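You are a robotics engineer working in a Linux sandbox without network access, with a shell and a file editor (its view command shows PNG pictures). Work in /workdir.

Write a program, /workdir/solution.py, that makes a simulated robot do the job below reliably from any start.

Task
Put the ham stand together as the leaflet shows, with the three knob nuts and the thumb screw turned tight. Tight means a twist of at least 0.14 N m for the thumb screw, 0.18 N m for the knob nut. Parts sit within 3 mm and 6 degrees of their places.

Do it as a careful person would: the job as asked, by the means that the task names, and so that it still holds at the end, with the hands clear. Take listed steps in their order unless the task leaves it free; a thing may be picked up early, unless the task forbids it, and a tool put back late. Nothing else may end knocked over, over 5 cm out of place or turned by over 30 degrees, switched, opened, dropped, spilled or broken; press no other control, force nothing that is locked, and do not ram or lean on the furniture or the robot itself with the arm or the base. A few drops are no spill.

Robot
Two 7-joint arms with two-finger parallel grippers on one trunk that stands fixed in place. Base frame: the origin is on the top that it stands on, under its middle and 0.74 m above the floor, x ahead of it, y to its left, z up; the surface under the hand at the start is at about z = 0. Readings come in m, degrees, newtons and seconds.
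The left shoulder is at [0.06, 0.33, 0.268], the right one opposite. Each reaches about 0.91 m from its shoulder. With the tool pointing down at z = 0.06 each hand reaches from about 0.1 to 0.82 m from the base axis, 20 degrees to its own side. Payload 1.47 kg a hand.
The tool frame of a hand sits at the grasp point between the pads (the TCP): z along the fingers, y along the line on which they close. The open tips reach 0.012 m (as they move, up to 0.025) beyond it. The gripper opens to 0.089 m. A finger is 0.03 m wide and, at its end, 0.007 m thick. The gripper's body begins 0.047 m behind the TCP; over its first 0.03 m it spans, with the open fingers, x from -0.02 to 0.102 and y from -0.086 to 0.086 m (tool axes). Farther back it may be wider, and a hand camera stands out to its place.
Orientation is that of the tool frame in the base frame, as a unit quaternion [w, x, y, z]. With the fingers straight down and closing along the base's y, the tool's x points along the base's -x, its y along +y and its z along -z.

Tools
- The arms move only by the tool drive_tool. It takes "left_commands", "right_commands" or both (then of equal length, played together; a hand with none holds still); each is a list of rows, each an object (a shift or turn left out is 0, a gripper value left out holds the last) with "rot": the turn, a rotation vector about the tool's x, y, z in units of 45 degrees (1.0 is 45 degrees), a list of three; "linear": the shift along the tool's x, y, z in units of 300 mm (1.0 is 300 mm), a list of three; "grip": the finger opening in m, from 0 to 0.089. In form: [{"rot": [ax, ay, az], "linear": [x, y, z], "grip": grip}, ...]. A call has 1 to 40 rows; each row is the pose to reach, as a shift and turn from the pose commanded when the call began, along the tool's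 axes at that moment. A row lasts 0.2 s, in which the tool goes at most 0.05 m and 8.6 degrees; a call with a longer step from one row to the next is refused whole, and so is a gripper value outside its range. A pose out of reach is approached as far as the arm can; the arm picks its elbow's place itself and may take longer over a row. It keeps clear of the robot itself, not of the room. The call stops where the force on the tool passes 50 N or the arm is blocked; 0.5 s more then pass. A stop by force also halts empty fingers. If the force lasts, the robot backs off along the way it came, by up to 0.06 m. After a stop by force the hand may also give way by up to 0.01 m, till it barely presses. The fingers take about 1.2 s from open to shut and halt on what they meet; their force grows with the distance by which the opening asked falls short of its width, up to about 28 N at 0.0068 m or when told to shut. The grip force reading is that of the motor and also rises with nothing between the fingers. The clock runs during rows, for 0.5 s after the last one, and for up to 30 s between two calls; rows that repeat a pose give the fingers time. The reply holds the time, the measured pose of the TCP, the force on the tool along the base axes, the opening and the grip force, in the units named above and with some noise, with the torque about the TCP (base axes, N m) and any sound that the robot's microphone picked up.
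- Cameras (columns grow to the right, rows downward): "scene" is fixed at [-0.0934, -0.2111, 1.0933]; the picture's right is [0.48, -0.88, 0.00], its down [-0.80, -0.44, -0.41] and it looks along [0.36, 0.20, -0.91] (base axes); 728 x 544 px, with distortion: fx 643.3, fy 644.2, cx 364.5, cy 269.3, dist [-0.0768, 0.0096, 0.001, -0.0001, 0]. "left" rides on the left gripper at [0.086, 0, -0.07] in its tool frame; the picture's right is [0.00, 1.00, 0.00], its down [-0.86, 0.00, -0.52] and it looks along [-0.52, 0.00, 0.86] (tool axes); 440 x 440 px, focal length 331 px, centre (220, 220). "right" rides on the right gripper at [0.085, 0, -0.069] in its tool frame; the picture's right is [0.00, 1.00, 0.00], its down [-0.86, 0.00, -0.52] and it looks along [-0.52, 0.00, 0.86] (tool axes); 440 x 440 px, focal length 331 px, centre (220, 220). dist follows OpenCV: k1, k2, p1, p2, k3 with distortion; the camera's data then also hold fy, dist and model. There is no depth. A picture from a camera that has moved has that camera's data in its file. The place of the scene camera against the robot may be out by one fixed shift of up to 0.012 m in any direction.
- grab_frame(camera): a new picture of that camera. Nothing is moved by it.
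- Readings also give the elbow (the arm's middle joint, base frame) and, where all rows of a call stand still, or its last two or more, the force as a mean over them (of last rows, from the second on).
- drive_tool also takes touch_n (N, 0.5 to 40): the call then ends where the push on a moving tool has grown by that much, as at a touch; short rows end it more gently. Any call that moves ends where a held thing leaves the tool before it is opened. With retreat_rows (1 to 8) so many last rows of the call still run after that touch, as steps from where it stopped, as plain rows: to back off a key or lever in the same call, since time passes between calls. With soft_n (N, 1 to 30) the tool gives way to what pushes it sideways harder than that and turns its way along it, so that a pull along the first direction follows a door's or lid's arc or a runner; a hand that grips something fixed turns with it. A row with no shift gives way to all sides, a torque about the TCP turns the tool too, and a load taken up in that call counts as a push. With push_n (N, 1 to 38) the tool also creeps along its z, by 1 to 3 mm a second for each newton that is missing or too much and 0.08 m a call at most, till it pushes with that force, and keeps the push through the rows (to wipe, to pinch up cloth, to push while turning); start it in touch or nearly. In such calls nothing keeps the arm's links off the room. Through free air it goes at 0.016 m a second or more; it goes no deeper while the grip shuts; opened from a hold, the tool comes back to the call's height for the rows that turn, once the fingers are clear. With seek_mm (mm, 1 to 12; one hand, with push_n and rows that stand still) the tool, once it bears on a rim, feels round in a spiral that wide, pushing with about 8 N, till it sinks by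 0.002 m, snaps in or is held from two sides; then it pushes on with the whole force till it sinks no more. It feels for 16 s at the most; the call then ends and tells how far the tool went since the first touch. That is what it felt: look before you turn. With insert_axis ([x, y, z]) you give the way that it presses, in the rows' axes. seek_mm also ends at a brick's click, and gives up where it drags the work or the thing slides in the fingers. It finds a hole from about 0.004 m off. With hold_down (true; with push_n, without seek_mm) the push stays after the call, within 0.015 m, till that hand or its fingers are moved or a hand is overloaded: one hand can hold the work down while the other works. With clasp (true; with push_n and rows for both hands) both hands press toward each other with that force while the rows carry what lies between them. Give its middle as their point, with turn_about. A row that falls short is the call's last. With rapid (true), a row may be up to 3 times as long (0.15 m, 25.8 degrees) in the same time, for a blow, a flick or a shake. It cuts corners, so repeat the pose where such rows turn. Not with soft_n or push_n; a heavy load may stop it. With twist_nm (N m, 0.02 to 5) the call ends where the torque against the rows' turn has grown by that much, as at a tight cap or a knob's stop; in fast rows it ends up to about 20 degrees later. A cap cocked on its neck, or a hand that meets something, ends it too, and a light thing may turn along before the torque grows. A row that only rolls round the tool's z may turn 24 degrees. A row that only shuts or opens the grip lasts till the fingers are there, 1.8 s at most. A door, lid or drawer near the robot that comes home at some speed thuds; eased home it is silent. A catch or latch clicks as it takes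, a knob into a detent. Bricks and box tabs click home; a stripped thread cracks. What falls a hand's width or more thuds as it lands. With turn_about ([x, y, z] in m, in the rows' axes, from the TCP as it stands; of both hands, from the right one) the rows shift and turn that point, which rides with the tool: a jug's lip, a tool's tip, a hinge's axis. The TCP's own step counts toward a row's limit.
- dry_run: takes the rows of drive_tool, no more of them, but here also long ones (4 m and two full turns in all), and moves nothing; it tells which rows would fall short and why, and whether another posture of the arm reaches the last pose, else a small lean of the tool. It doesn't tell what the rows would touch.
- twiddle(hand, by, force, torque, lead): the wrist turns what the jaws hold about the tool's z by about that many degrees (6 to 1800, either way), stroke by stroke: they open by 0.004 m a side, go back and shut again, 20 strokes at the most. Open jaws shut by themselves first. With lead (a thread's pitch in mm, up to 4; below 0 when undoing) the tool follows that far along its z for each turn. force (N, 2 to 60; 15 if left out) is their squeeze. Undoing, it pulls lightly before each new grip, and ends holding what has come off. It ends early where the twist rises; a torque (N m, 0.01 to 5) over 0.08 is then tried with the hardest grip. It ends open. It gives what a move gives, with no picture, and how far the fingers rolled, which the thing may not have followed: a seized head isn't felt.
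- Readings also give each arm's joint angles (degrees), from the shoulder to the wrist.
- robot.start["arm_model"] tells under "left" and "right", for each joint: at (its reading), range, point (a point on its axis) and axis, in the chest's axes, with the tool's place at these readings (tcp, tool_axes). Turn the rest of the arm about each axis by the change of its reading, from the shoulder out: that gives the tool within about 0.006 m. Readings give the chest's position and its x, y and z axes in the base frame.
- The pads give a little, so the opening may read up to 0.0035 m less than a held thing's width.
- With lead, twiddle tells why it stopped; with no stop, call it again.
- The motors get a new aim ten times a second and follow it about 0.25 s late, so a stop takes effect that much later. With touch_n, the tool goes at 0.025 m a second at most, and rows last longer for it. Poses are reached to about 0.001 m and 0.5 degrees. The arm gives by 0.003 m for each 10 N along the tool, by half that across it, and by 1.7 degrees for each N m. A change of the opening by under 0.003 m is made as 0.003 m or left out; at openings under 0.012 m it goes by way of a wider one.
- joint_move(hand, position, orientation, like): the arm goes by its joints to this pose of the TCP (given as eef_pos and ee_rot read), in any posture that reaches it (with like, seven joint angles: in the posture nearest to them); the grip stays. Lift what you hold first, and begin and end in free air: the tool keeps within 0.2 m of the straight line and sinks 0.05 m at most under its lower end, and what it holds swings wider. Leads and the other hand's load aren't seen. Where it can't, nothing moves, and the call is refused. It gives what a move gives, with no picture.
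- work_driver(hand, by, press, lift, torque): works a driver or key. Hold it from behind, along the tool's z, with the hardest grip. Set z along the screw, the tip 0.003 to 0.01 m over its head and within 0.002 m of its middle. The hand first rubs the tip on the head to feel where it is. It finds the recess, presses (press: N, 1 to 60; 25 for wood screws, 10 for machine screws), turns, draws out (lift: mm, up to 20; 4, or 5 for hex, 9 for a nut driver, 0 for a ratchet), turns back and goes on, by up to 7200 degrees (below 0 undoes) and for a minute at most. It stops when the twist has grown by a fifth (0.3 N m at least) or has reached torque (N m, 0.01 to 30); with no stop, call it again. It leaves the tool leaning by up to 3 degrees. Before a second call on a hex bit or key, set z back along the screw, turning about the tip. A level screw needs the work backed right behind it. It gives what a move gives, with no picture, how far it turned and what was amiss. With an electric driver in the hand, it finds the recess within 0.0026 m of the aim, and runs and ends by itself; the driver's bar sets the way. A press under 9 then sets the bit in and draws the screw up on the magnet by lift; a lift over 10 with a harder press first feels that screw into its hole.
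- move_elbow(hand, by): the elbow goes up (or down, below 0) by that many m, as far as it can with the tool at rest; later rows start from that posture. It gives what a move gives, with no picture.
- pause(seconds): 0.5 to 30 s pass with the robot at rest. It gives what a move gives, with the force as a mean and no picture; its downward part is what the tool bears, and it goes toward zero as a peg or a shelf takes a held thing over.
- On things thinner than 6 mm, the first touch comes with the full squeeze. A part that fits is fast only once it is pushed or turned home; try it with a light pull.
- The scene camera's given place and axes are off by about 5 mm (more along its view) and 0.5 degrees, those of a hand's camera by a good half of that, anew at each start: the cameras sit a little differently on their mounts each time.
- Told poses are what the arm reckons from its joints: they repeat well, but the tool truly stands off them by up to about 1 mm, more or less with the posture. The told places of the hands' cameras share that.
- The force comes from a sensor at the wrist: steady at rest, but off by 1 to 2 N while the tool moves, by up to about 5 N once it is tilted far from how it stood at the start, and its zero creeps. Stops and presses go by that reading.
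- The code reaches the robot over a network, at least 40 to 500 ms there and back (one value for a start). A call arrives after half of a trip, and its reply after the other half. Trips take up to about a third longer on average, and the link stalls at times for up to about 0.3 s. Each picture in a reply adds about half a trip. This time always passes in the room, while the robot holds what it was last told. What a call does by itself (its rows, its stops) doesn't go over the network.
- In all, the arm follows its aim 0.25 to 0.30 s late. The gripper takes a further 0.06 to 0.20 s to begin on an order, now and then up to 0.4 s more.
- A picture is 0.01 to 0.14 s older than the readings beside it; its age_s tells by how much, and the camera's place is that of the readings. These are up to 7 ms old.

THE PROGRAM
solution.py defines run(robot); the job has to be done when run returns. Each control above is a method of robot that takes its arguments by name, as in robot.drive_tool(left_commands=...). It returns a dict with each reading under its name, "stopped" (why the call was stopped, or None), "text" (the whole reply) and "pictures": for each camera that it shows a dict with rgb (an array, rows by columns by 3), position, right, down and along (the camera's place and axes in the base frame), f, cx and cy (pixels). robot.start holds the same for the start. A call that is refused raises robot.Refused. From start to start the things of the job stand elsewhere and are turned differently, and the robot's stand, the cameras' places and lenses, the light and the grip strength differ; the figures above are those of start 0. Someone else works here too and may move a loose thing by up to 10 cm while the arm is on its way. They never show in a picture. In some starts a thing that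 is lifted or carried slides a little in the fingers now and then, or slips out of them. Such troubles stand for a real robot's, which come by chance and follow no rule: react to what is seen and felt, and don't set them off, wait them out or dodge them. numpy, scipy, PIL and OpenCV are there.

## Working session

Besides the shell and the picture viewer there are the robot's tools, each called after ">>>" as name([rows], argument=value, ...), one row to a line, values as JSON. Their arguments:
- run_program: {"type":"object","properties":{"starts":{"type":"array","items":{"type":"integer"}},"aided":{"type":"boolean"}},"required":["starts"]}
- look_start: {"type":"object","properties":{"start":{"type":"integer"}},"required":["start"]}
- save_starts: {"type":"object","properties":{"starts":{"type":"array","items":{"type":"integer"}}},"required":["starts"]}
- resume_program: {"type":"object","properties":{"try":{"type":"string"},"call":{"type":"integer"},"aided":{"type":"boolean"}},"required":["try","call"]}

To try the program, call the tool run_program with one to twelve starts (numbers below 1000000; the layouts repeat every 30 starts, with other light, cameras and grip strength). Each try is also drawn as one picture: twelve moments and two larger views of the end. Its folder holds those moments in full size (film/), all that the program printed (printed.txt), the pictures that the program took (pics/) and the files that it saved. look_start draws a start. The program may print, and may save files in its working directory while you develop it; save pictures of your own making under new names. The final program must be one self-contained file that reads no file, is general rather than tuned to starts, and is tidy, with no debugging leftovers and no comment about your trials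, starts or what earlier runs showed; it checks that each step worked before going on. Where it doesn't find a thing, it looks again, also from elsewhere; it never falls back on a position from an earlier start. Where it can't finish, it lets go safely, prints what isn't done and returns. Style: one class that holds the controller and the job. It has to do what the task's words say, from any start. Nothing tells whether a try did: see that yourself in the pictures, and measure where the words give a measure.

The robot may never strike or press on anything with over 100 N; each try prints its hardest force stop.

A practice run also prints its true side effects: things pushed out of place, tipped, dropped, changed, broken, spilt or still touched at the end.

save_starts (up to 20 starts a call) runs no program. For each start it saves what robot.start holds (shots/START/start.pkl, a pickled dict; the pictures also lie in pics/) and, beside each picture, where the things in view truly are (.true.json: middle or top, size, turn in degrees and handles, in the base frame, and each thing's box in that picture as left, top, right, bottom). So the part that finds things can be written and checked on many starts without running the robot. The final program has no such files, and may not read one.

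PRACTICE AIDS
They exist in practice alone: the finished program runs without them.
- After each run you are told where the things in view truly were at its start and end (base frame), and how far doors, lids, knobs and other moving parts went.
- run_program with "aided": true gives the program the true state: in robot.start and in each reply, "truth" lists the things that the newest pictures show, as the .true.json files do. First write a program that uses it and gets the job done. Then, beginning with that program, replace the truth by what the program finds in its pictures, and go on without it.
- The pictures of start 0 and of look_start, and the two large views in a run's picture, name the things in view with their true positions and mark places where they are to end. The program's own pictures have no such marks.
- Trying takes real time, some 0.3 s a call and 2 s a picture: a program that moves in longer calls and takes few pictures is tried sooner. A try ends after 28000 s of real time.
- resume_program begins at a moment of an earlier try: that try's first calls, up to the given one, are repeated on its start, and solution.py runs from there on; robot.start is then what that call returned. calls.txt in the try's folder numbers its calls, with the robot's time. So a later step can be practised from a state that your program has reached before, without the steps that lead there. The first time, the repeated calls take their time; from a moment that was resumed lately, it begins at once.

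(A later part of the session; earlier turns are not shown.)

```bash
cd /workdir && ls -la . src dev | head -100 && wc -l src/*.py && cat dev/fake.py dev/ff.sh dev/build.sh
```

```text
.:
total 132
drwxr-xr-x  9 agent agent  4096 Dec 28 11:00 .
drwxr-xr-x 22 root  root   4096 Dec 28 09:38 ..
drwxr-xr-x  2 agent agent  4096 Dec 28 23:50 dev
drwxr-xr-x  2 agent agent  4096 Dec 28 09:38 pics
drwxr-xr-x 86 agent agent  4096 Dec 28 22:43 runs
drwxr-xr-x 32 agent agent  4096 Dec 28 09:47 shots
-rw-r--r--  1 agent agent 96155 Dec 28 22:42 solution.py
drwxr-xr-x  2 agent agent  4096 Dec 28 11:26 src
drwxr-xr-x  3 agent agent  4096 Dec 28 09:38 start0
drwxr-xr-x  7 agent agent  4096 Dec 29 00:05 tmp

dev:
total 276
drwxr-xr-x 2 agent agent 4096 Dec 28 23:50 .
drwxr-xr-x 9 agent agent 4096 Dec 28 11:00 ..
-rw-r--r-- 1 agent agent 1353 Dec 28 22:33 a1.py
-rw-r--r-- 1 agent agent  843 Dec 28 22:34 a2.py
-rw-r--r-- 1 agent agent 4146 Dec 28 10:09 base.py
-rwxr-xr-x 1 agent agent  369 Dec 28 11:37 build.sh
-rw-r--r-- 1 agent agent 2156 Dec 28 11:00 c1.py
-rw-r--r-- 1 agent agent  646 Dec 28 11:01 c2.py
-rw-r--r-- 1 agent agent 1453 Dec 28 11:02 c3.py
-rw-r--r-- 1 agent agent  626 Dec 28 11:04 c4.py
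-rw-r--r-- 1 agent agent  993 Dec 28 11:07 c5.py
-rw-r--r-- 1 agent agent 1671 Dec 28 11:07 c6.py
-rw-r--r-- 1 agent agent 2237 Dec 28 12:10 cal.py
-rw-r--r-- 1 agent agent 1006 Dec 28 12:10 cn.py
-rw-r--r-- 1 agent agent 2895 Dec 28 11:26 data.py
-rw-r--r-- 1 agent agent 6735 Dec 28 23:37 debug.py
-rw-r--r-- 1 agent agent 1473 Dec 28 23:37 dr.py
-rw-r--r-- 1 agent agent  442 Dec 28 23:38 dr2.py
-rw-r--r-- 1 agent agent 1523 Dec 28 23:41 dr3.py
-rw-r--r-- 1 agent agent  704 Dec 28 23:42 dr4.py
-rw-r--r-- 1 agent agent  878 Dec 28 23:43 dr5.py
-rw-r--r-- 1 agent agent  712 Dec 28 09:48 e1.py
-rw-r--r-- 1 agent agent 1843 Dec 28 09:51 e2.py
-rw-r--r-- 1 agent agent 1473 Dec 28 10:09 e3.py
-rw-r--r-- 1 agent agent  872 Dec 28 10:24 e4.py
-rw-r--r-- 1 agent agent  856 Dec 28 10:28 e5.py
-rw-r--r-- 1 agent agent 1583 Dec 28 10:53 e6.py
-rw-r--r-- 1 agent agent 1270 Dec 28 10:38 e7.py
-rw-r--r-- 1 agent agent  409 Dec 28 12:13 ed.py
-rw-r--r-- 1 agent agent 4172 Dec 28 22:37 fake.py
-rwxr-xr-x 1 agent agent  396 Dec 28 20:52 ff.sh
-rw-r--r-- 1 agent agent 1982 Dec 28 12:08 fv.py
-rw-r--r-- 1 agent agent  828 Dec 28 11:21 k1.py
-rw-r--r-- 1 agent agent 1262 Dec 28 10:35 kin.py
-rw-r--r-- 1 agent agent 2488 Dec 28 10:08 m1.py
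-rw-r--r-- 1 agent agent 3361 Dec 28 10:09 m2.py
-rw-r--r-- 1 agent agent  616 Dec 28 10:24 m3.py
-rw-r--r-- 1 agent agent  820 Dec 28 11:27 map.py
-rw-r--r-- 1 agent agent 5053 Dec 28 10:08 meas.py
-rw-r--r-- 1 agent agent 2052 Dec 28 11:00 ov.py
-rw-r--r-- 1 agent agent  652 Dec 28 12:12 p1.py
-rw-r--r-- 1 agent agent  570 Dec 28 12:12 p2.py
-rw-r--r-- 1 agent agent  722 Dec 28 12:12 p3.py
-rw-r--r-- 1 agent agent  876 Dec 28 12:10 r1.py
-rw-r--r-- 1 agent agent 1271 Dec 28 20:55 r2.py
-rw-r--r-- 1 agent agent  753 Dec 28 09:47 sheet.py
-rw-r--r-- 1 agent agent  615 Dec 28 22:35 sl.py
-rw-r--r-- 1 agent agent  791 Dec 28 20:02 sm.py
-rw-r--r-- 1 agent agent 2499 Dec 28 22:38 stress.py
-rw-r--r-- 1 agent agent 1398 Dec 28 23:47 sv.py
-rw-r--r-- 1 agent agent  838 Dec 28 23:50 sv2.py
-rw-r--r-- 1 agent agent 1463 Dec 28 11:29 t1.py
-rw-r--r-- 1 agent agent 1792 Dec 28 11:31 t2.py
-rw-r--r-- 1 agent agent 1083 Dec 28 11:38 t3.py
-rw-r--r-- 1 agent agent  955 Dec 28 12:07 t4.py
-rw-r--r-- 1 agent agent 1942 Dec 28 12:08 t5.py
-rw-r--r-- 1 agent agent  406 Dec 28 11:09 v1.py
-rw-r--r-- 1 agent agent 2733 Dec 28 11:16 v2.py
-rw-r--r-- 1 agent agent  732 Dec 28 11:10 v3.py
-rw-r--r-- 1 agent agent 1862 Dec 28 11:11 v4.py
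-rw-r--r-- 1 agent agent 2787 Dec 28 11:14 v5.py
-rw-r--r-- 1 agent agent  268 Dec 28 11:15 v6.py
-rw-r--r-- 1 agent agent  895 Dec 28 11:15 v7.py
-rw-r--r-- 1 agent agent 2280 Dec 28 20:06 x1.py
-rw-r--r-- 1 agent agent 1835 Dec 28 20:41 x2.py

src:
total 104
drwxr-xr-x 2 agent agent  4096 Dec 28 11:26 .
drwxr-xr-x 9 agent agent  4096 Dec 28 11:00 ..
-rw-r--r-- 1 agent agent  2372 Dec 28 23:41 a_geometry.py
-rw-r--r-- 1 agent agent 11396 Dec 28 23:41 b_shapes.py
-rw-r--r-- 1 agent agent 24369 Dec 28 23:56 c_vision.py
-rw-r--r-- 1 agent agent 11650 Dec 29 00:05 d_arms.py
-rw-r--r-- 1 agent agent 44297 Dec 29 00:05 e_job.py
   85 src/a_geometry.py
  202 src/b_shapes.py
  407 src/c_vision.py
  209 src/d_arms.py
  815 src/e_job.py
 1718 total
# offline planning test: kinematic robot, perfect sight
exec(open('/workdir/dev/data.py').read()); src('a_geometry','b_shapes','c_vision','d_arms','e_job')
def layout(n):
    for d in SURVEYS:
        if int(d.split('start')[1])%30==n: return survey(d)[2]
    T={}
    for c in('scene','left','right'):
        j=json.load(open(f'/workdir/shots/{n}/pics/000_{c}.true.json')); j=j if isinstance(j,list) else j['things']
        for t in j: T[(t['name'],tuple(t['centre']))]=t
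    return list(T.values())
class Kin:
    Refused=KeyError
    def __init__(s,st): s.start=dict(st)
    def put(s,h,P):
        f=s.f; x,y,z,w=Rotation.from_matrix(P[:3,:3]).as_quat(); f.state[h+'_eef_pos']=P[:3,3]; f.state[h+'_ee_rot']=[w,x,y,z]; f.state[h+'_joint angles']=postures(f.arms[h],P[None])[0][0]
    def joint_move(s,**k): s.put(k['hand'],quatpose(k['position'],k['orientation'])); s.f.t+=4; return s.f.state
    def move_elbow(s,**k): return s.f.state
    def pause(s,**k): return s.f.state
    def drive_tool(s,**k):
        f=s.f; h=f.hand; f.state['stopped']=None; f.t+=.8
        base=f.tool(); last=base; rows=k[h+'_commands']; assert 1<=len(rows)<=40; Ps=[]
        for r in rows:
            P=base@shift(*np.array(r['linear'])*.3)@turn(*np.array(r['rot'])*45); d,a=apart(last,P); rv=rotation_vector(inverse(last)@P)
            assert d<=.05 and (a<=8.6 or (a<=24 and np.hypot(*rv[:2])<1)),(d,a); last=P; f.t+=.2; Ps.append(P)
            if 'grip' in r: f.state[h+'_width']=r['grip']+(0.011 if r['grip']>0 else .002)*(r['grip']<f.state[h+'_width']-.005 and len(rows)==1); f.t+=.7*(d<1e-6 and a<1e-3)
        if 'twist_nm' in k and f.nst>3: f.state['stopped']='twist'
        f.nst+='twist_nm' in k
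        if 'touch_n' in k and f.held and k['touch_n']==2.5: last=shift(z=.006)@last
        q,st=postures(f.arms[h],np.array(Ps)); err=np.abs(forward(f.arms[h],q)[0]-np.array(Ps)).max()
        if err>.001: f.ev.append(f'!IK{err*1000:.0f}')
        s.put(h,last); return f.state
class Fake(HamStand):
    def __init__(s,n):
        st=pickle.load(open(f'/workdir/shots/{n}/start.pkl','rb')); r=Kin(st); r.f=s; super().__init__(r); s.n=n; s.t=0; s.ev=[]; s.nst=0
        s.j=[i for i,d in enumerate(SURVEYS) if int(d.split('start')[1])%30==n][0]
    def look(s): return Record(told=s.tool())
    def tighten(s,*a): super().tighten(*a); return True
    def straighten(s,b): return True
    def take_stock(s,views):
        K,_=pickle.load(open(f'/workdir/tmp/known{s.j}.pkl','rb')); s.outline=np.array([[-.1,-.9],[.75,-.9],[.75,.9],[-.1,.9]]); n=0
        for k,P in K[3:]:
            t=thing_at(k,P); n+=k=="nut"; t.pose=shift(*P[:3,3])@turn(z=heading(P)) if k in RACK else settled(t,[],1)
            if k in RACK: t.pose[2,3]=RACK[k][2,3]; t.sunk=.03
            if k=='board': s.mounted['board']=t
            elif k in('leaflet','tray','rack'): s.fixtures.append(t)
            elif k!='nut' or n<4: s.loose.append(t)
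        return True
    def sighted(s,t,*a,**k): return t.pose
    def sight_held(s,v): pass
    def check(s,*a): return True
    def grasp(s,part,plan):
        s.ev.append(f"{part.kind[:3]}:{plan.hand[0]}{lean(part.pose@plan.grip.pose):.0f}"+(f"w{plan.grip.width*1000:.0f}" if part.kind in('dish','cradle') else '')); super().grasp(part,plan)
        if part.kind=='board': s.ev[-1]+='(%.0f,%.0f)'%tuple(apart(part.pose,plan.pose)*np.array([1000,1]))
    def set_in(s,step,way):
        s.ev[-1]+=f">{lean(s.seats(step).poses[way]@s.held.grip.pose):.0f}"; super().set_in(step,way); s.note(s.held,s.seats(step).poses[way]); s.held.grip.pose=inverse(s.held.pose)@s.tool()
    def put_down(s,pose): s.ev[-1]+=f">table{math.degrees(math.acos(min(1,pose[2,2]))):.0f}"; super().put_down(pose); 
    def screw_down(s,step):
        hand,arc=s.arc(step,s.seat(step),s.things(s.mounted[step.name])); s.ev[-1]+=f"/{hand[0]}{7.5*(len(arc)-1):.0f}"; s.nst=0; s.mounted[step.name].pose=shift(z=.007)@s.mounted[step.name].pose; super().screw_down(step)
if __name__=='__main__':
    for n in eval(sys.argv[1]):
        if n in (9,17,19,21): continue
        t=time.time(); f=Fake(n); f.work(); print(n,f'{f.t:.0f}s cpu{time.time()-t:.0f}',' '.join(f.ev),flush=True)
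#!/bin/bash
cd /workdir; export OMP_NUM_THREADS=1 OPENBLAS_NUM_THREADS=1
timeout 570 python3 dev/fake.py "list(${1:-range(30)})[::2]" > tmp/f0.txt 2>&1 &
timeout 570 python3 dev/fake.py "list(${1:-range(30)})[1::2]" > tmp/f1.txt 2>&1; wait
cat tmp/f0.txt tmp/f1.txt | grep -v "put together" | uniq -c | sed 's/^ *1 //; s/[a-z]*:[lr]0\(w[0-9]*\)\?>0\(\/[lr]\(158\|75\|68\)\)\? *//g' | cut -c1-200
#!/bin/bash
cd /workdir
python3 - "$@" <<'P'
import sys
t='\n\n'.join(open(f'/workdir/src/{n}.py').read().strip('\n')+'\n' for n in('a_geometry','b_shapes','c_vision','d_arms','e_job'))
for extra in sys.argv[1:]: t+=open(f'/workdir/dev/{extra}.py').read()
open('/workdir/solution.py','w').write(t); compile(t,'solution.py','exec'); print(len(t.splitlines()),'lines')
P
```

```bash
cd /workdir && cat src/e_job.py | sed -n 1,420p
```

```text
# ---------------------------------------------------------------------------------------- the job

def leaflet_step(name, kind, on, seat, entry, twist=0.0):
    """The part sits at seat in the frame of what it is on, entry below where the two first meet. A knob has a least twist."""
    return Record(name=name, kind=kind, on=on, seat=shift(*np.array(seat) * MM), entry=entry * MM, twist=twist)


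STEPS = (leaflet_step("column", "column", "board", (-135, 0, 26), 17),
         leaflet_step("first knob nut", "nut", "board", (*STUDS[0], 31), 12, 0.2),
         leaflet_step("second knob nut", "nut", "board", (*STUDS[1], 31), 12, 0.2),
         leaflet_step("cradle block", "block", "board", (90, 0, 26), 32),
         leaflet_step("third knob nut", "nut", "board", (*STUDS[2], 46), 12, 0.2),
         leaflet_step("swivel cradle", "cradle", "cradle block", (45, 0, 2), 18),
         leaflet_step("square arm", "arm", "column", (0, 0, 5), 80),
         leaflet_step("hoop", "hoop", "square arm", (0, 0, 99), 26),
         leaflet_step("thumb screw", "screw", "hoop", (0, 0, 98), 16, 0.16),
         leaflet_step("drip dish", "dish", "board", (-45, 0, 20), 6))
RACK = {"arm": shift(-0.05, 0, 0.004) @ turn(z=90), "hoop": shift(0.035, 0, 0.006) @ turn(z=90)}
SEARCH_ORDER = ("column", "hoop", "block", "dish", "cradle", "arm", "screw", "nut")
OUTLOOKS = ((0.42, (-60, -25, 10, 45)), (0.32, (-80, -40, 0, 40, 80)), (0.5, (-45, -10, 25, 60)))  # reach, bearings
PITCH = 1.25 * MM
NOTCH = 7.5  # degrees between the poses of a turning stroke
HOVER = 0.08  # how far back from a grip the hand first looks at the part
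LIFT = 0.05
SQUEEZE = 0.011  # by how much the opening asked for falls short of a gripped width
PLAY = 4.5  # degrees by which the square arm can turn in the column, either way
TRIES = 14


def destination(poses, rise, stroke=0, watched=None):
    """Poses that would all do for a part, with the room wanted above them and for turning it on to the next ones.

    watched is a point that the hand's camera has to see from there.
    """
    return Record(poses=np.array(poses), rise=rise, stroke=stroke, watched=watched)


class HamStand:
    """Finds the parts and mounts them in the leaflet's order. One hand works while the other is parked."""

    def __init__(self, robot):
        self.robot, self.state = robot, robot.start
        chest = np.array(self.state["chest position"])
        self.arms = {hand: arm_from(self.state["arm_model"][hand], chest) for hand in HANDS}
        self.cameras = {hand: Record(mount=inverse(self.tool(hand)) @ picture_pose(self.state["pictures"][hand]), error=EYE)
                        for hand in HANDS}
        self.own = [thing_at("pole", EYE)] + [thing_at("mount", shift(*arm.shoulder[:2])) for arm in self.arms.values()]
        self.aside = {hand: shift(*arm.shoulder[:2]) @ turn(z=140 * np.sign(arm.shoulder[1])) for hand, arm in self.arms.items()}
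        self.fixtures, self.loose, self.mounted, self.done = [], [], {}, set()
        self.hand, self.held, self.outline = "right", None, None
        self.balked, self.margin = [], 0.002

    # ------------------------------------------------------------------------------ what is where

    def things(self, *but):
        """Everything but what the hand holds."""
        everything = [*self.own, *self.fixtures, *self.mounted.values(), *self.loose]
        return [thing for thing in everything if all(thing is not one for one in (self.held, *but))]

    def parked(self, hand):
        """The other arm, as it stands while this hand works."""
        return [thing_at("limb", pose) for other, pose in self.aside.items() if other != hand]

    def parts(self, kind):
        return [part for part in self.loose if part.kind == kind]

    def note(self, thing, pose):
        """Notes a thing's new pose; what is mounted goes along with the board."""
        change = pose @ inverse(thing.pose)
        for one in self.mounted.values() if thing.kind == "board" else [thing]:
            one.pose = change @ one.pose

    def seat(self, step):
        return self.mounted[step.on].pose @ step.seat

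    def seats(self, step):
        """The poses in which the step's part sits right, in the tightening sense."""
        ways = [turn(z=-yaw) for yaw in range(0, 360, 15)] if step.twist else SHAPES[step.kind].twins
        return destination(self.seat(step) @ ways, step.entry + LIFT, 2 if step.twist else 0, self.seat(step)[:, 3])

    def assume(self, step, height=0.0):
        """Notes a step's part as being so far over its seat; a knob keeps its turn."""
        part, seat = self.mounted[step.name], self.seat(step)
        part.pose = seat @ shift(z=height) @ turn(z=heading(inverse(seat) @ part.pose) if step.twist else 0)

    # ------------------------------------------------------------------------------------- moving

    def tool(self, hand=None):
        hand = hand or self.hand
        w, x, y, z = self.state[hand + "_ee_rot"]
        return frame(Rotation.from_quat([x, y, z, w]).as_matrix().T, self.state[hand + "_eef_pos"])

    def reading(self, name):
        return np.array(self.state[f"{self.hand}_{name}"])

    def call(self, control, **arguments):
        """Runs one of the robot's controls, and keeps track of what the hand holds."""
        self.state = getattr(self.robot, control)(**arguments)
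        if self.held:
            self.note(self.held, self.tool() @ inverse(self.held.grip.pose))
            if self.reading("width") < self.held.grip.width - 0.007 or "left the tool" in (self.state["stopped"] or ""):
                part, self.held = self.held, None
                part.lost = True
                raise RuntimeError(f"the {part.kind} slipped out of the fingers")

    def drive(self, poses, openings=(), **options):
        """Leads the working hand through these poses, a row each. Tells why it stopped early, if it did."""
        base, waiting = self.tool(), list(itertools.zip_longest(poses, openings))
        while waiting:
            rows = []
            for pose, opening in itertools.takewhile(lambda row: apart(base, row[0])[1] < 172, waiting[:40]):
                change = inverse(base) @ pose
                rows.append({"rot": (rotation_vector(change) / 45).tolist(), "linear": (change[:3, 3] / 0.3).tolist()})
                if opening is not None:
                    rows[-1]["grip"] = float(opening)
            self.call("drive_tool", **{self.hand + "_commands": rows}, **options)
            if self.state["stopped"]:
                return self.state["stopped"]
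            base, waiting = waiting[len(rows) - 1][0], waiting[len(rows):]
        return None

    def go(self, poses, goal, opening=None):
        """Moves through free air towards a goal. A hand that falls short goes back a little, and shuns that goal."""
        way = [self.tool(), *poses]
        stopped = self.drive([*poses, poses[-1]], [opening])
        gaps = [np.dot(apart(self.tool(), pose), (1, 0.002)) for pose in way]
        if stopped or gaps[-1] > 0.012:
            self.balked.append((self.hand, goal))
            back = way[np.argmin(gaps)::-1][:4]
            self.drive(line(self.tool(), back[0]) + back[1:])
            raise RuntimeError(f"the {self.hand} hand fell short of a pose: {stopped or 'out of reach'}")

    def move(self, pose, stride=0.03):
        self.go(line(self.tool(), pose, stride), pose)

    def feel(self, pose, force, stride=0.005):
        """Goes slowly and straight to a pose. Tells whether it touched something on the way."""
        return bool(self.drive(line(self.tool(), pose, stride) + [pose], touch_n=force))

    def fingers(self, opening):
        self.drive([self.tool()], [opening])

    def balls(self, opening=None):
        """The balls that cover the working hand and what it holds."""
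        width = round(float(self.reading("width")), 3)
        balls = np.vstack([hand_balls(one, one) for one in {width, opening or width}])
        if self.held:
            edges = self.held.shape.edges[:, :3]
            points = moved(inverse(self.held.grip.pose), edges[::max(1, len(edges) // 60)])
            balls = np.vstack([balls, np.c_[points, np.full(len(points), 0.003)]])
        return balls

    def repose(self, pose):
        """Goes by the joints to a pose, into the elbow-up posture that all planning takes for granted, if the robot can."""
        x, y, z, w = Rotation.from_matrix(pose[:3, :3]).as_quat().tolist()
        with contextlib.suppress(self.robot.Refused):
            self.call("joint_move", hand=self.hand, position=pose[:3, 3].tolist(), orientation=[w, x, y, z],
                      like=postures(self.arms[self.hand], pose[None])[0][0].tolist())

    def travel(self, goal, opening=None):
        """Goes to a pose round all that is in the way, and raises the elbow again wherever it has strayed."""
        arm, things = self.arms[self.hand], self.things() + self.parked(self.hand)
        rows = route(arm, self.tool(), goal, self.balls(opening), things, 0.0 if self.balked else 0.006)
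        if not rows:
            self.balked.append((self.hand, goal))
            raise RuntimeError(f"there is no free way for the {self.hand} hand")
        for leg in np.array_split(rows, math.ceil(len(rows) / 18)):
            self.go(leg, goal, opening)
            change = np.linspace(self.reading("joint angles"), postures(arm, leg[-1:])[0][0], 7)
            if abs(change[0, 2]) > 25 and clearance(arm, change, self.balls(), things).min() > 0.012:
                self.repose(leg[-1])

    def outlook(self, reach, bearing):
        """The pose from which the hand sees the table round its shoulder; a bearing above 0 is outward."""
        shoulder = self.arms[self.hand].shoulder
        eye = shift(*shoulder[:2], 0.55) @ turn(z=bearing * np.sign(shoulder[1])) @ shift(reach)
        return eye @ turn(z=180) @ turn(y=23) @ DOWN @ shift(*-self.cameras[self.hand].mount[:3, 3])

    def park(self):
        self.travel(self.aside[self.hand] @ shift(0.55, 0, 0.35) @ turn(z=180) @ DOWN)

    def take_turn(self, hand):
        if hand != self.hand:
            self.park()
            self.hand = hand

    def unfold(self):
        """Leaves the right arm parked, and the left one over the table."""
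        self.repose(self.outlook(0.42, 45))
        self.take_turn("left")
        self.repose(self.outlook(0.42, -25))

    # ------------------------------------------------------------------------------------ looking

    def look(self):
        picture = self.robot.grab_frame(camera=self.hand)["pictures"][self.hand]
        view = new_view(picture, self.cameras[self.hand], self.reading("eef_pos"), float(self.reading("width")))
        if self.held:
            view.riders.append(thing_at(self.held.kind, view.tool @ inverse(self.held.grip.pose)))
        return view

    def survey(self):
        """Finds everything on the table anew, and looks again from elsewhere while something is missing."""
        views = []
        for reach, bearings in OUTLOOKS:
            for hand in sorted(HANDS, key=lambda one: one != self.hand):
                order = bearings if hand == self.hand else bearings[::-1]
                self.take_turn(hand)
                for bearing in order:
                    self.travel(self.outlook(reach, bearing), WIDEST)
                    views.append(self.look())
            if self.take_stock(views):
                return
        if "board" not in self.mounted or self.mounted["board"].lost:
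            raise RuntimeError("the board is not to be seen")

    def take_stock(self, views):
        """Lists what these views show. Tells whether nothing is missing."""
        by_camera = [[view for view in views if view.camera is camera] for camera in self.cameras.values()]
        uncalibrated = [own for own in by_camera if own[0].camera.error is EYE]
        for own in by_camera:
            own[0].camera.table = table_light(own)
        self.outline = table_outline(table_map(views))
        self.fixtures, self.loose = [], []
        found = searched("board", views, self.own, self.outline)
        if not found:
            return False
        board = self.mounted.setdefault("board", found)
        self.note(board, found.pose)
        for kind in ("leaflet", "tray", "rack"):
            self.fixtures += filter(None, [searched(kind, views, self.things(), self.outline)])
        for own in uncalibrated:
            calibrate(own, [board, *self.fixtures])
        wanted = [step.kind for step in STEPS if step.name not in self.mounted]
        self.loose = [part for part in self.racked(views) if part.kind in wanted]
        for kind in SEARCH_ORDER:
            for _ in range(wanted.count(kind) - len(self.parts(kind))):
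                found = searched(kind, views, self.things(), self.outline)
                if not found and len(views) > 2 * len(OUTLOOKS[0][1]):
                    found = searched(kind, views, self.things(), self.outline, [])
                self.loose += filter(None, [found])
        for own in uncalibrated:
            calibrate(own, [board, *self.fixtures, *self.loose])
        for thing in [board, *self.fixtures, *self.loose]:
            fit = fitted(thing, views, self.things(), spread(3, 3, 1, 0.3, 0.3, 2))
            self.note(thing, settled(fit, self.things(thing), 0.003 if thing.kind in GRIPS else 1.0))
            thing.lost = False
        return len(self.loose) == len(wanted) and len(self.fixtures) == 3

    def racked(self, views):
        """The parts that stand in the rack, whichever way round it is."""
        ways = [[]]
        for rack, flip in itertools.product([thing for thing in self.fixtures if thing.kind == "rack"], (0, 180)):
            guesses = [thing_at(kind, rack.pose @ turn(z=flip) @ slot, sunk=0.03) for kind, slot in RACK.items()]
            fits = [fitted(guess, views, self.things(), spread(3, 3, 1, 0.5, 0.5, 2)) for guess in guesses]
            ways.append([fit for fit in fits if fit.support > 0.6])
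        return max(ways, key=lambda fits: sum(fit.support for fit in fits))

    def sighted(self, thing, views, unsure, wider, pivot=None):
        """The thing's pose in these views if they show it about where it should be, else None.

        A pose farther off, within wider, is believed only if it fits clearly better.
        """
        near, far = (fitted(thing, views, self.things(), one, pivot) for one in (unsure, wider))
        fit = far if far.support > max(near.support + 0.06, 0.6) else near
        return fit.pose if fit.support > 0.5 and fit.length > 40 else None

    def resight(self, thing, views, unsure, wider):
        pose = self.sighted(thing, views, unsure, wider)
        if pose is None:
            thing.lost = True
            raise RuntimeError(f"the {thing.kind} is not where it was")
        self.note(thing, pose)

    def sight_turn(self, part, views, yaws):
        """Notes the part as turned by the one of these angles that fits the views best."""
        turned = [thing_at(part.kind, part.pose @ turn(z=yaw)) for yaw in yaws]
        unsure = spread(0.5, 0.5, 1, 0.3, 0.3, (yaws[1] - yaws[0]) / 3)
        part.pose = max(turned, key=lambda one: fitted(one, views, self.things(part), unsure).support).pose

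    def sight_held(self, view):
        """Notes how the held part sits in the fingers. One that isn't seen there is put back where it came from."""
        part, rider = self.held, view.riders[1]
        pivot = view.tool @ shift(*moved(inverse(part.grip.pose), part.grip.point))
        pose = self.sighted(rider, [view], spread(0.7, 0.3, 0.4, 0.3, 0.5, 0.4), spread(4, 0.5, 4, 0.7, 7, 0.7), pivot)
        if pose is None:
            self.put_back()
            raise RuntimeError(f"the {part.kind} is not seen in the fingers")
        rider.pose, part.grip.pose = pose, inverse(pose) @ view.tool
        part.pose = self.tool() @ inverse(part.grip.pose)

    def sight_seat(self, step, views):
        """Notes where the board is, and the part that takes this step's one."""
        board, bearer = self.mounted["board"], self.mounted[step.on]
        unsure = spread(1.5, 1.5, 0.2, 0.03, 0.03, 0.5)
        if fitted(board, views, self.things(), unsure).length > 250:
            self.resight(board, views, unsure, spread(8, 8, 0.2, 0.03, 0.03, 3))
        if bearer is not board:
            pose = self.sighted(bearer, views, spread(0.7, 0.7, 0.2, 0.5, 0.5, 2), spread(1.5, 1.5, 0.5, 1.5, 1.5, 5))
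            bearer.pose = bearer.pose if pose is None else pose

    def vantage(self, point, height, views=()):
        """A view down on a point from about this height, and from another side than these views; None if there is none."""
        poses = np.array([shift(*point) @ turn(z=yaw) @ DOWN @ shift(slant * height - 0.086, 0, 0.07 - height)
                          for yaw in range(0, 360, 20) for slant in (0.45, 0.8)])
        dislike = [3 * hidden(point[None] + (0, 0, 0.03), eye, self.things())[0]
                   + sum(4 * math.exp(-np.linalg.norm(eye - view.told[:3, 3]) / 0.08) for view in views)
                   for eye in (poses @ self.cameras[self.hand].mount)[:, :3, 3]]
        costs = {hand: self.access(hand, poses, self.balls(), self.things()) + dislike + (hand != self.hand)
                 for hand in ([self.hand] if self.held else HANDS)}
        hand = min(costs, key=lambda one: costs[one].min())
        if not np.isfinite(costs[hand].min()):
            return None
        self.take_turn(hand)
        self.travel(poses[costs[hand].argmin()], None if self.held else WIDEST)
        return self.look()

    def find(self, thing):
        """Finds a thing that isn't where it was: from round about that place, else by a new survey."""
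        spot, views = moved(thing.pose, thing.shape.middle) * (1, 1, 0), []
        along, guesses = (self.mounted.values(), None) if thing.kind == "board" else ([thing], [thing.pose])
        for height in (0.27, 0.42):
            for _ in range(3):
                views += filter(None, [self.vantage(spot, height + thing.shape.radius / 2, views)])
            found = views and searched(thing.kind, views, self.things(*along), self.outline, guesses)
            if found:
                self.note(thing, found.pose)
                thing.sunk *= math.dist(moved(thing.pose, thing.shape.middle)[:2], spot[:2]) < 0.01
                thing.lost = False
                return
        if self.held:
            self.put_back()
        self.survey()

    # ----------------------------------------------------------------------------------- planning

    def dare_more(self):
        self.balked, self.margin = [], max(self.margin - 0.002, -0.004)

    def at_a_loss(self, trouble):
        """Ends this go, and lets the next one plan with less caution."""
        self.dare_more()
        raise RuntimeError(trouble)

    def access(self, hand, poses, balls, things, back=0.0, rise=0.0):
        """What it costs a hand to work at each pose, with room to back off along the tool and to rise."""
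        costs, things = np.zeros(len(poses)), things + self.parked(hand)
        stops = [poses, *[shift(z=up) @ poses for up in np.arange(rise, 0.005, -0.02)],
                 *[poses @ shift(z=-behind) for behind in np.arange(back, 0.005, -0.03)]]
        for tools in stops:
            for pose in [pose for one, pose in self.balked if one == hand]:
                alike = np.einsum("nij,ij->n", tools[:, :3, :3], pose[:3, :3]) > 2.5
                costs[alike & (np.linalg.norm(tools[:, :3, 3] - pose[:3, 3], axis=1) < 0.025)] = np.inf
            live = np.isfinite(costs)
            if live.any():
                costs[live] = np.maximum(costs[live], effort(self.arms[hand], tools[live], balls, things, self.margin))
        return costs

    def handling(self, hand, part, place, grips, most_lean):
        """The cost of each grip on the part at each pose of a place, and the wrist's roll there."""
        tools = place.poses[:, None] @ np.array([grip.pose for grip in grips])
        widths = np.broadcast_to([grip.width for grip in grips], tools.shape[:2])
        costs, rolls = np.where(lean(tools) < most_lean, lean(tools) / 30, np.inf), np.zeros(tools.shape[:2])
        if place.watched is not None:
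            sights = inverse(tools @ self.cameras[hand].mount) @ place.watched
            costs[np.abs(sights[..., :2]).max(2) > 0.6 * sights[..., 2]] = np.inf
        for width in np.unique(widths[np.isfinite(costs)]):
            some, balls = np.isfinite(costs) & (widths == width), hand_balls(width, opening_for(width))
            costs[some] += self.access(hand, tools[some], balls, self.things(part), HOVER, place.rise)
            rolls[some] = postures(self.arms[hand], tools[some])[0][:, 6]
        return np.max([np.roll(costs, -k, 0) for k in range(place.stroke + 1)], 0), rolls

    def takings(self, hand, part, pose, place, most_lean):
        """The best grips with which a hand can take the part at a pose for this place, with their costs and rolls."""
        grips = [grip for grip in grips_of(part.kind) if abs((pose @ grip.pose)[2, 1]) < 0.7
                 and max(lean(pose @ grip.pose), lean(place.poses @ grip.pose).min()) < most_lean]
        if not grips:
            return []
        costs, rolls = self.handling(hand, part, destination([pose], part.sunk + LIFT), grips, most_lean)
        costs = costs[0] + [grip.dislike + 4 * abs((pose @ grip.pose)[2, 1]) for grip in grips]
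        costs += np.abs(rolls[0] - self.state[hand + "_joint angles"][6]) / 800 + 0.2 * (hand != self.hand)
        order = np.argsort(costs + [lean(place.poses @ grip.pose).min() / 30 for grip in grips])
        return [(grips[k], costs[k], rolls[0, k]) for k in order[:max(6, 600 // len(place.poses))] if np.isfinite(costs[k])]

    def plans(self, part, place, pose=None):
        """The ways to bring the part to a place with one grip, the best first: from a pose, or from where it is."""
        for most_lean in (8, 33, 66):
            found = []
            for hand in HANDS:
                if pose is None and part is self.held:
                    takings = [(part.grip, 0.0, self.reading("joint angles")[6])] * (hand == self.hand)
                else:
                    takings = self.takings(hand, part, part.pose if pose is None else pose, place, most_lean)
                if takings:
                    grips, first_costs, first_rolls = zip(*takings)
                    costs, rolls = self.handling(hand, part, place, grips, most_lean)
                    costs += first_costs + np.abs(rolls - first_rolls) / 800
                    found += [Record(cost=row.min(), hand=hand, grip=grips[row.argmin()], way=k, pose=place.poses[k])
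                              for k, row in enumerate(costs) if np.isfinite(row.min())]
            if found:
                return sorted(found, key=lambda plan: plan.cost)
        return []

    def free_spots(self, part, towards, reserved):
        """Spots of the table with room for the part, in easy reach of the shoulders nearest to it and to a point."""
        spots = np.array(list(itertools.product(np.arange(0.1, 0.7, 0.03), np.arange(-0.7, 0.7, 0.03), [0.0])))
        room = [cv2.pointPolygonTest(self.outline.astype(np.float32), (x, y), True) - 0.05 for x, y, _ in spots]
        room = np.min([room, *[box_distance(thing, spots) for thing in self.things(part) + reserved]], 0) - part.shape.radius
        costs = np.where(room > 0.012, 0.3 * np.exp(-np.abs(room) / 0.05), np.inf)
        for point in (part.pose[:3, 3], towards):
            shoulder = min((arm.shoulder for arm in self.arms.values()), key=lambda one: np.linalg.norm(one - point))
            costs += 9 * (np.linalg.norm(spots[:, :2] - shoulder[:2], axis=1) - 0.47) ** 2
            costs += 0.1 * np.linalg.norm(spots - point, axis=1)
        chosen = []
        while np.isfinite(costs.min()) and len(chosen) < 5:
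            chosen.append(spots[costs.argmin()])
            costs[np.linalg.norm(spots - chosen[-1], axis=1) < 0.08] = np.inf
        return chosen

    def layings(self, part, towards, *reserved):
```

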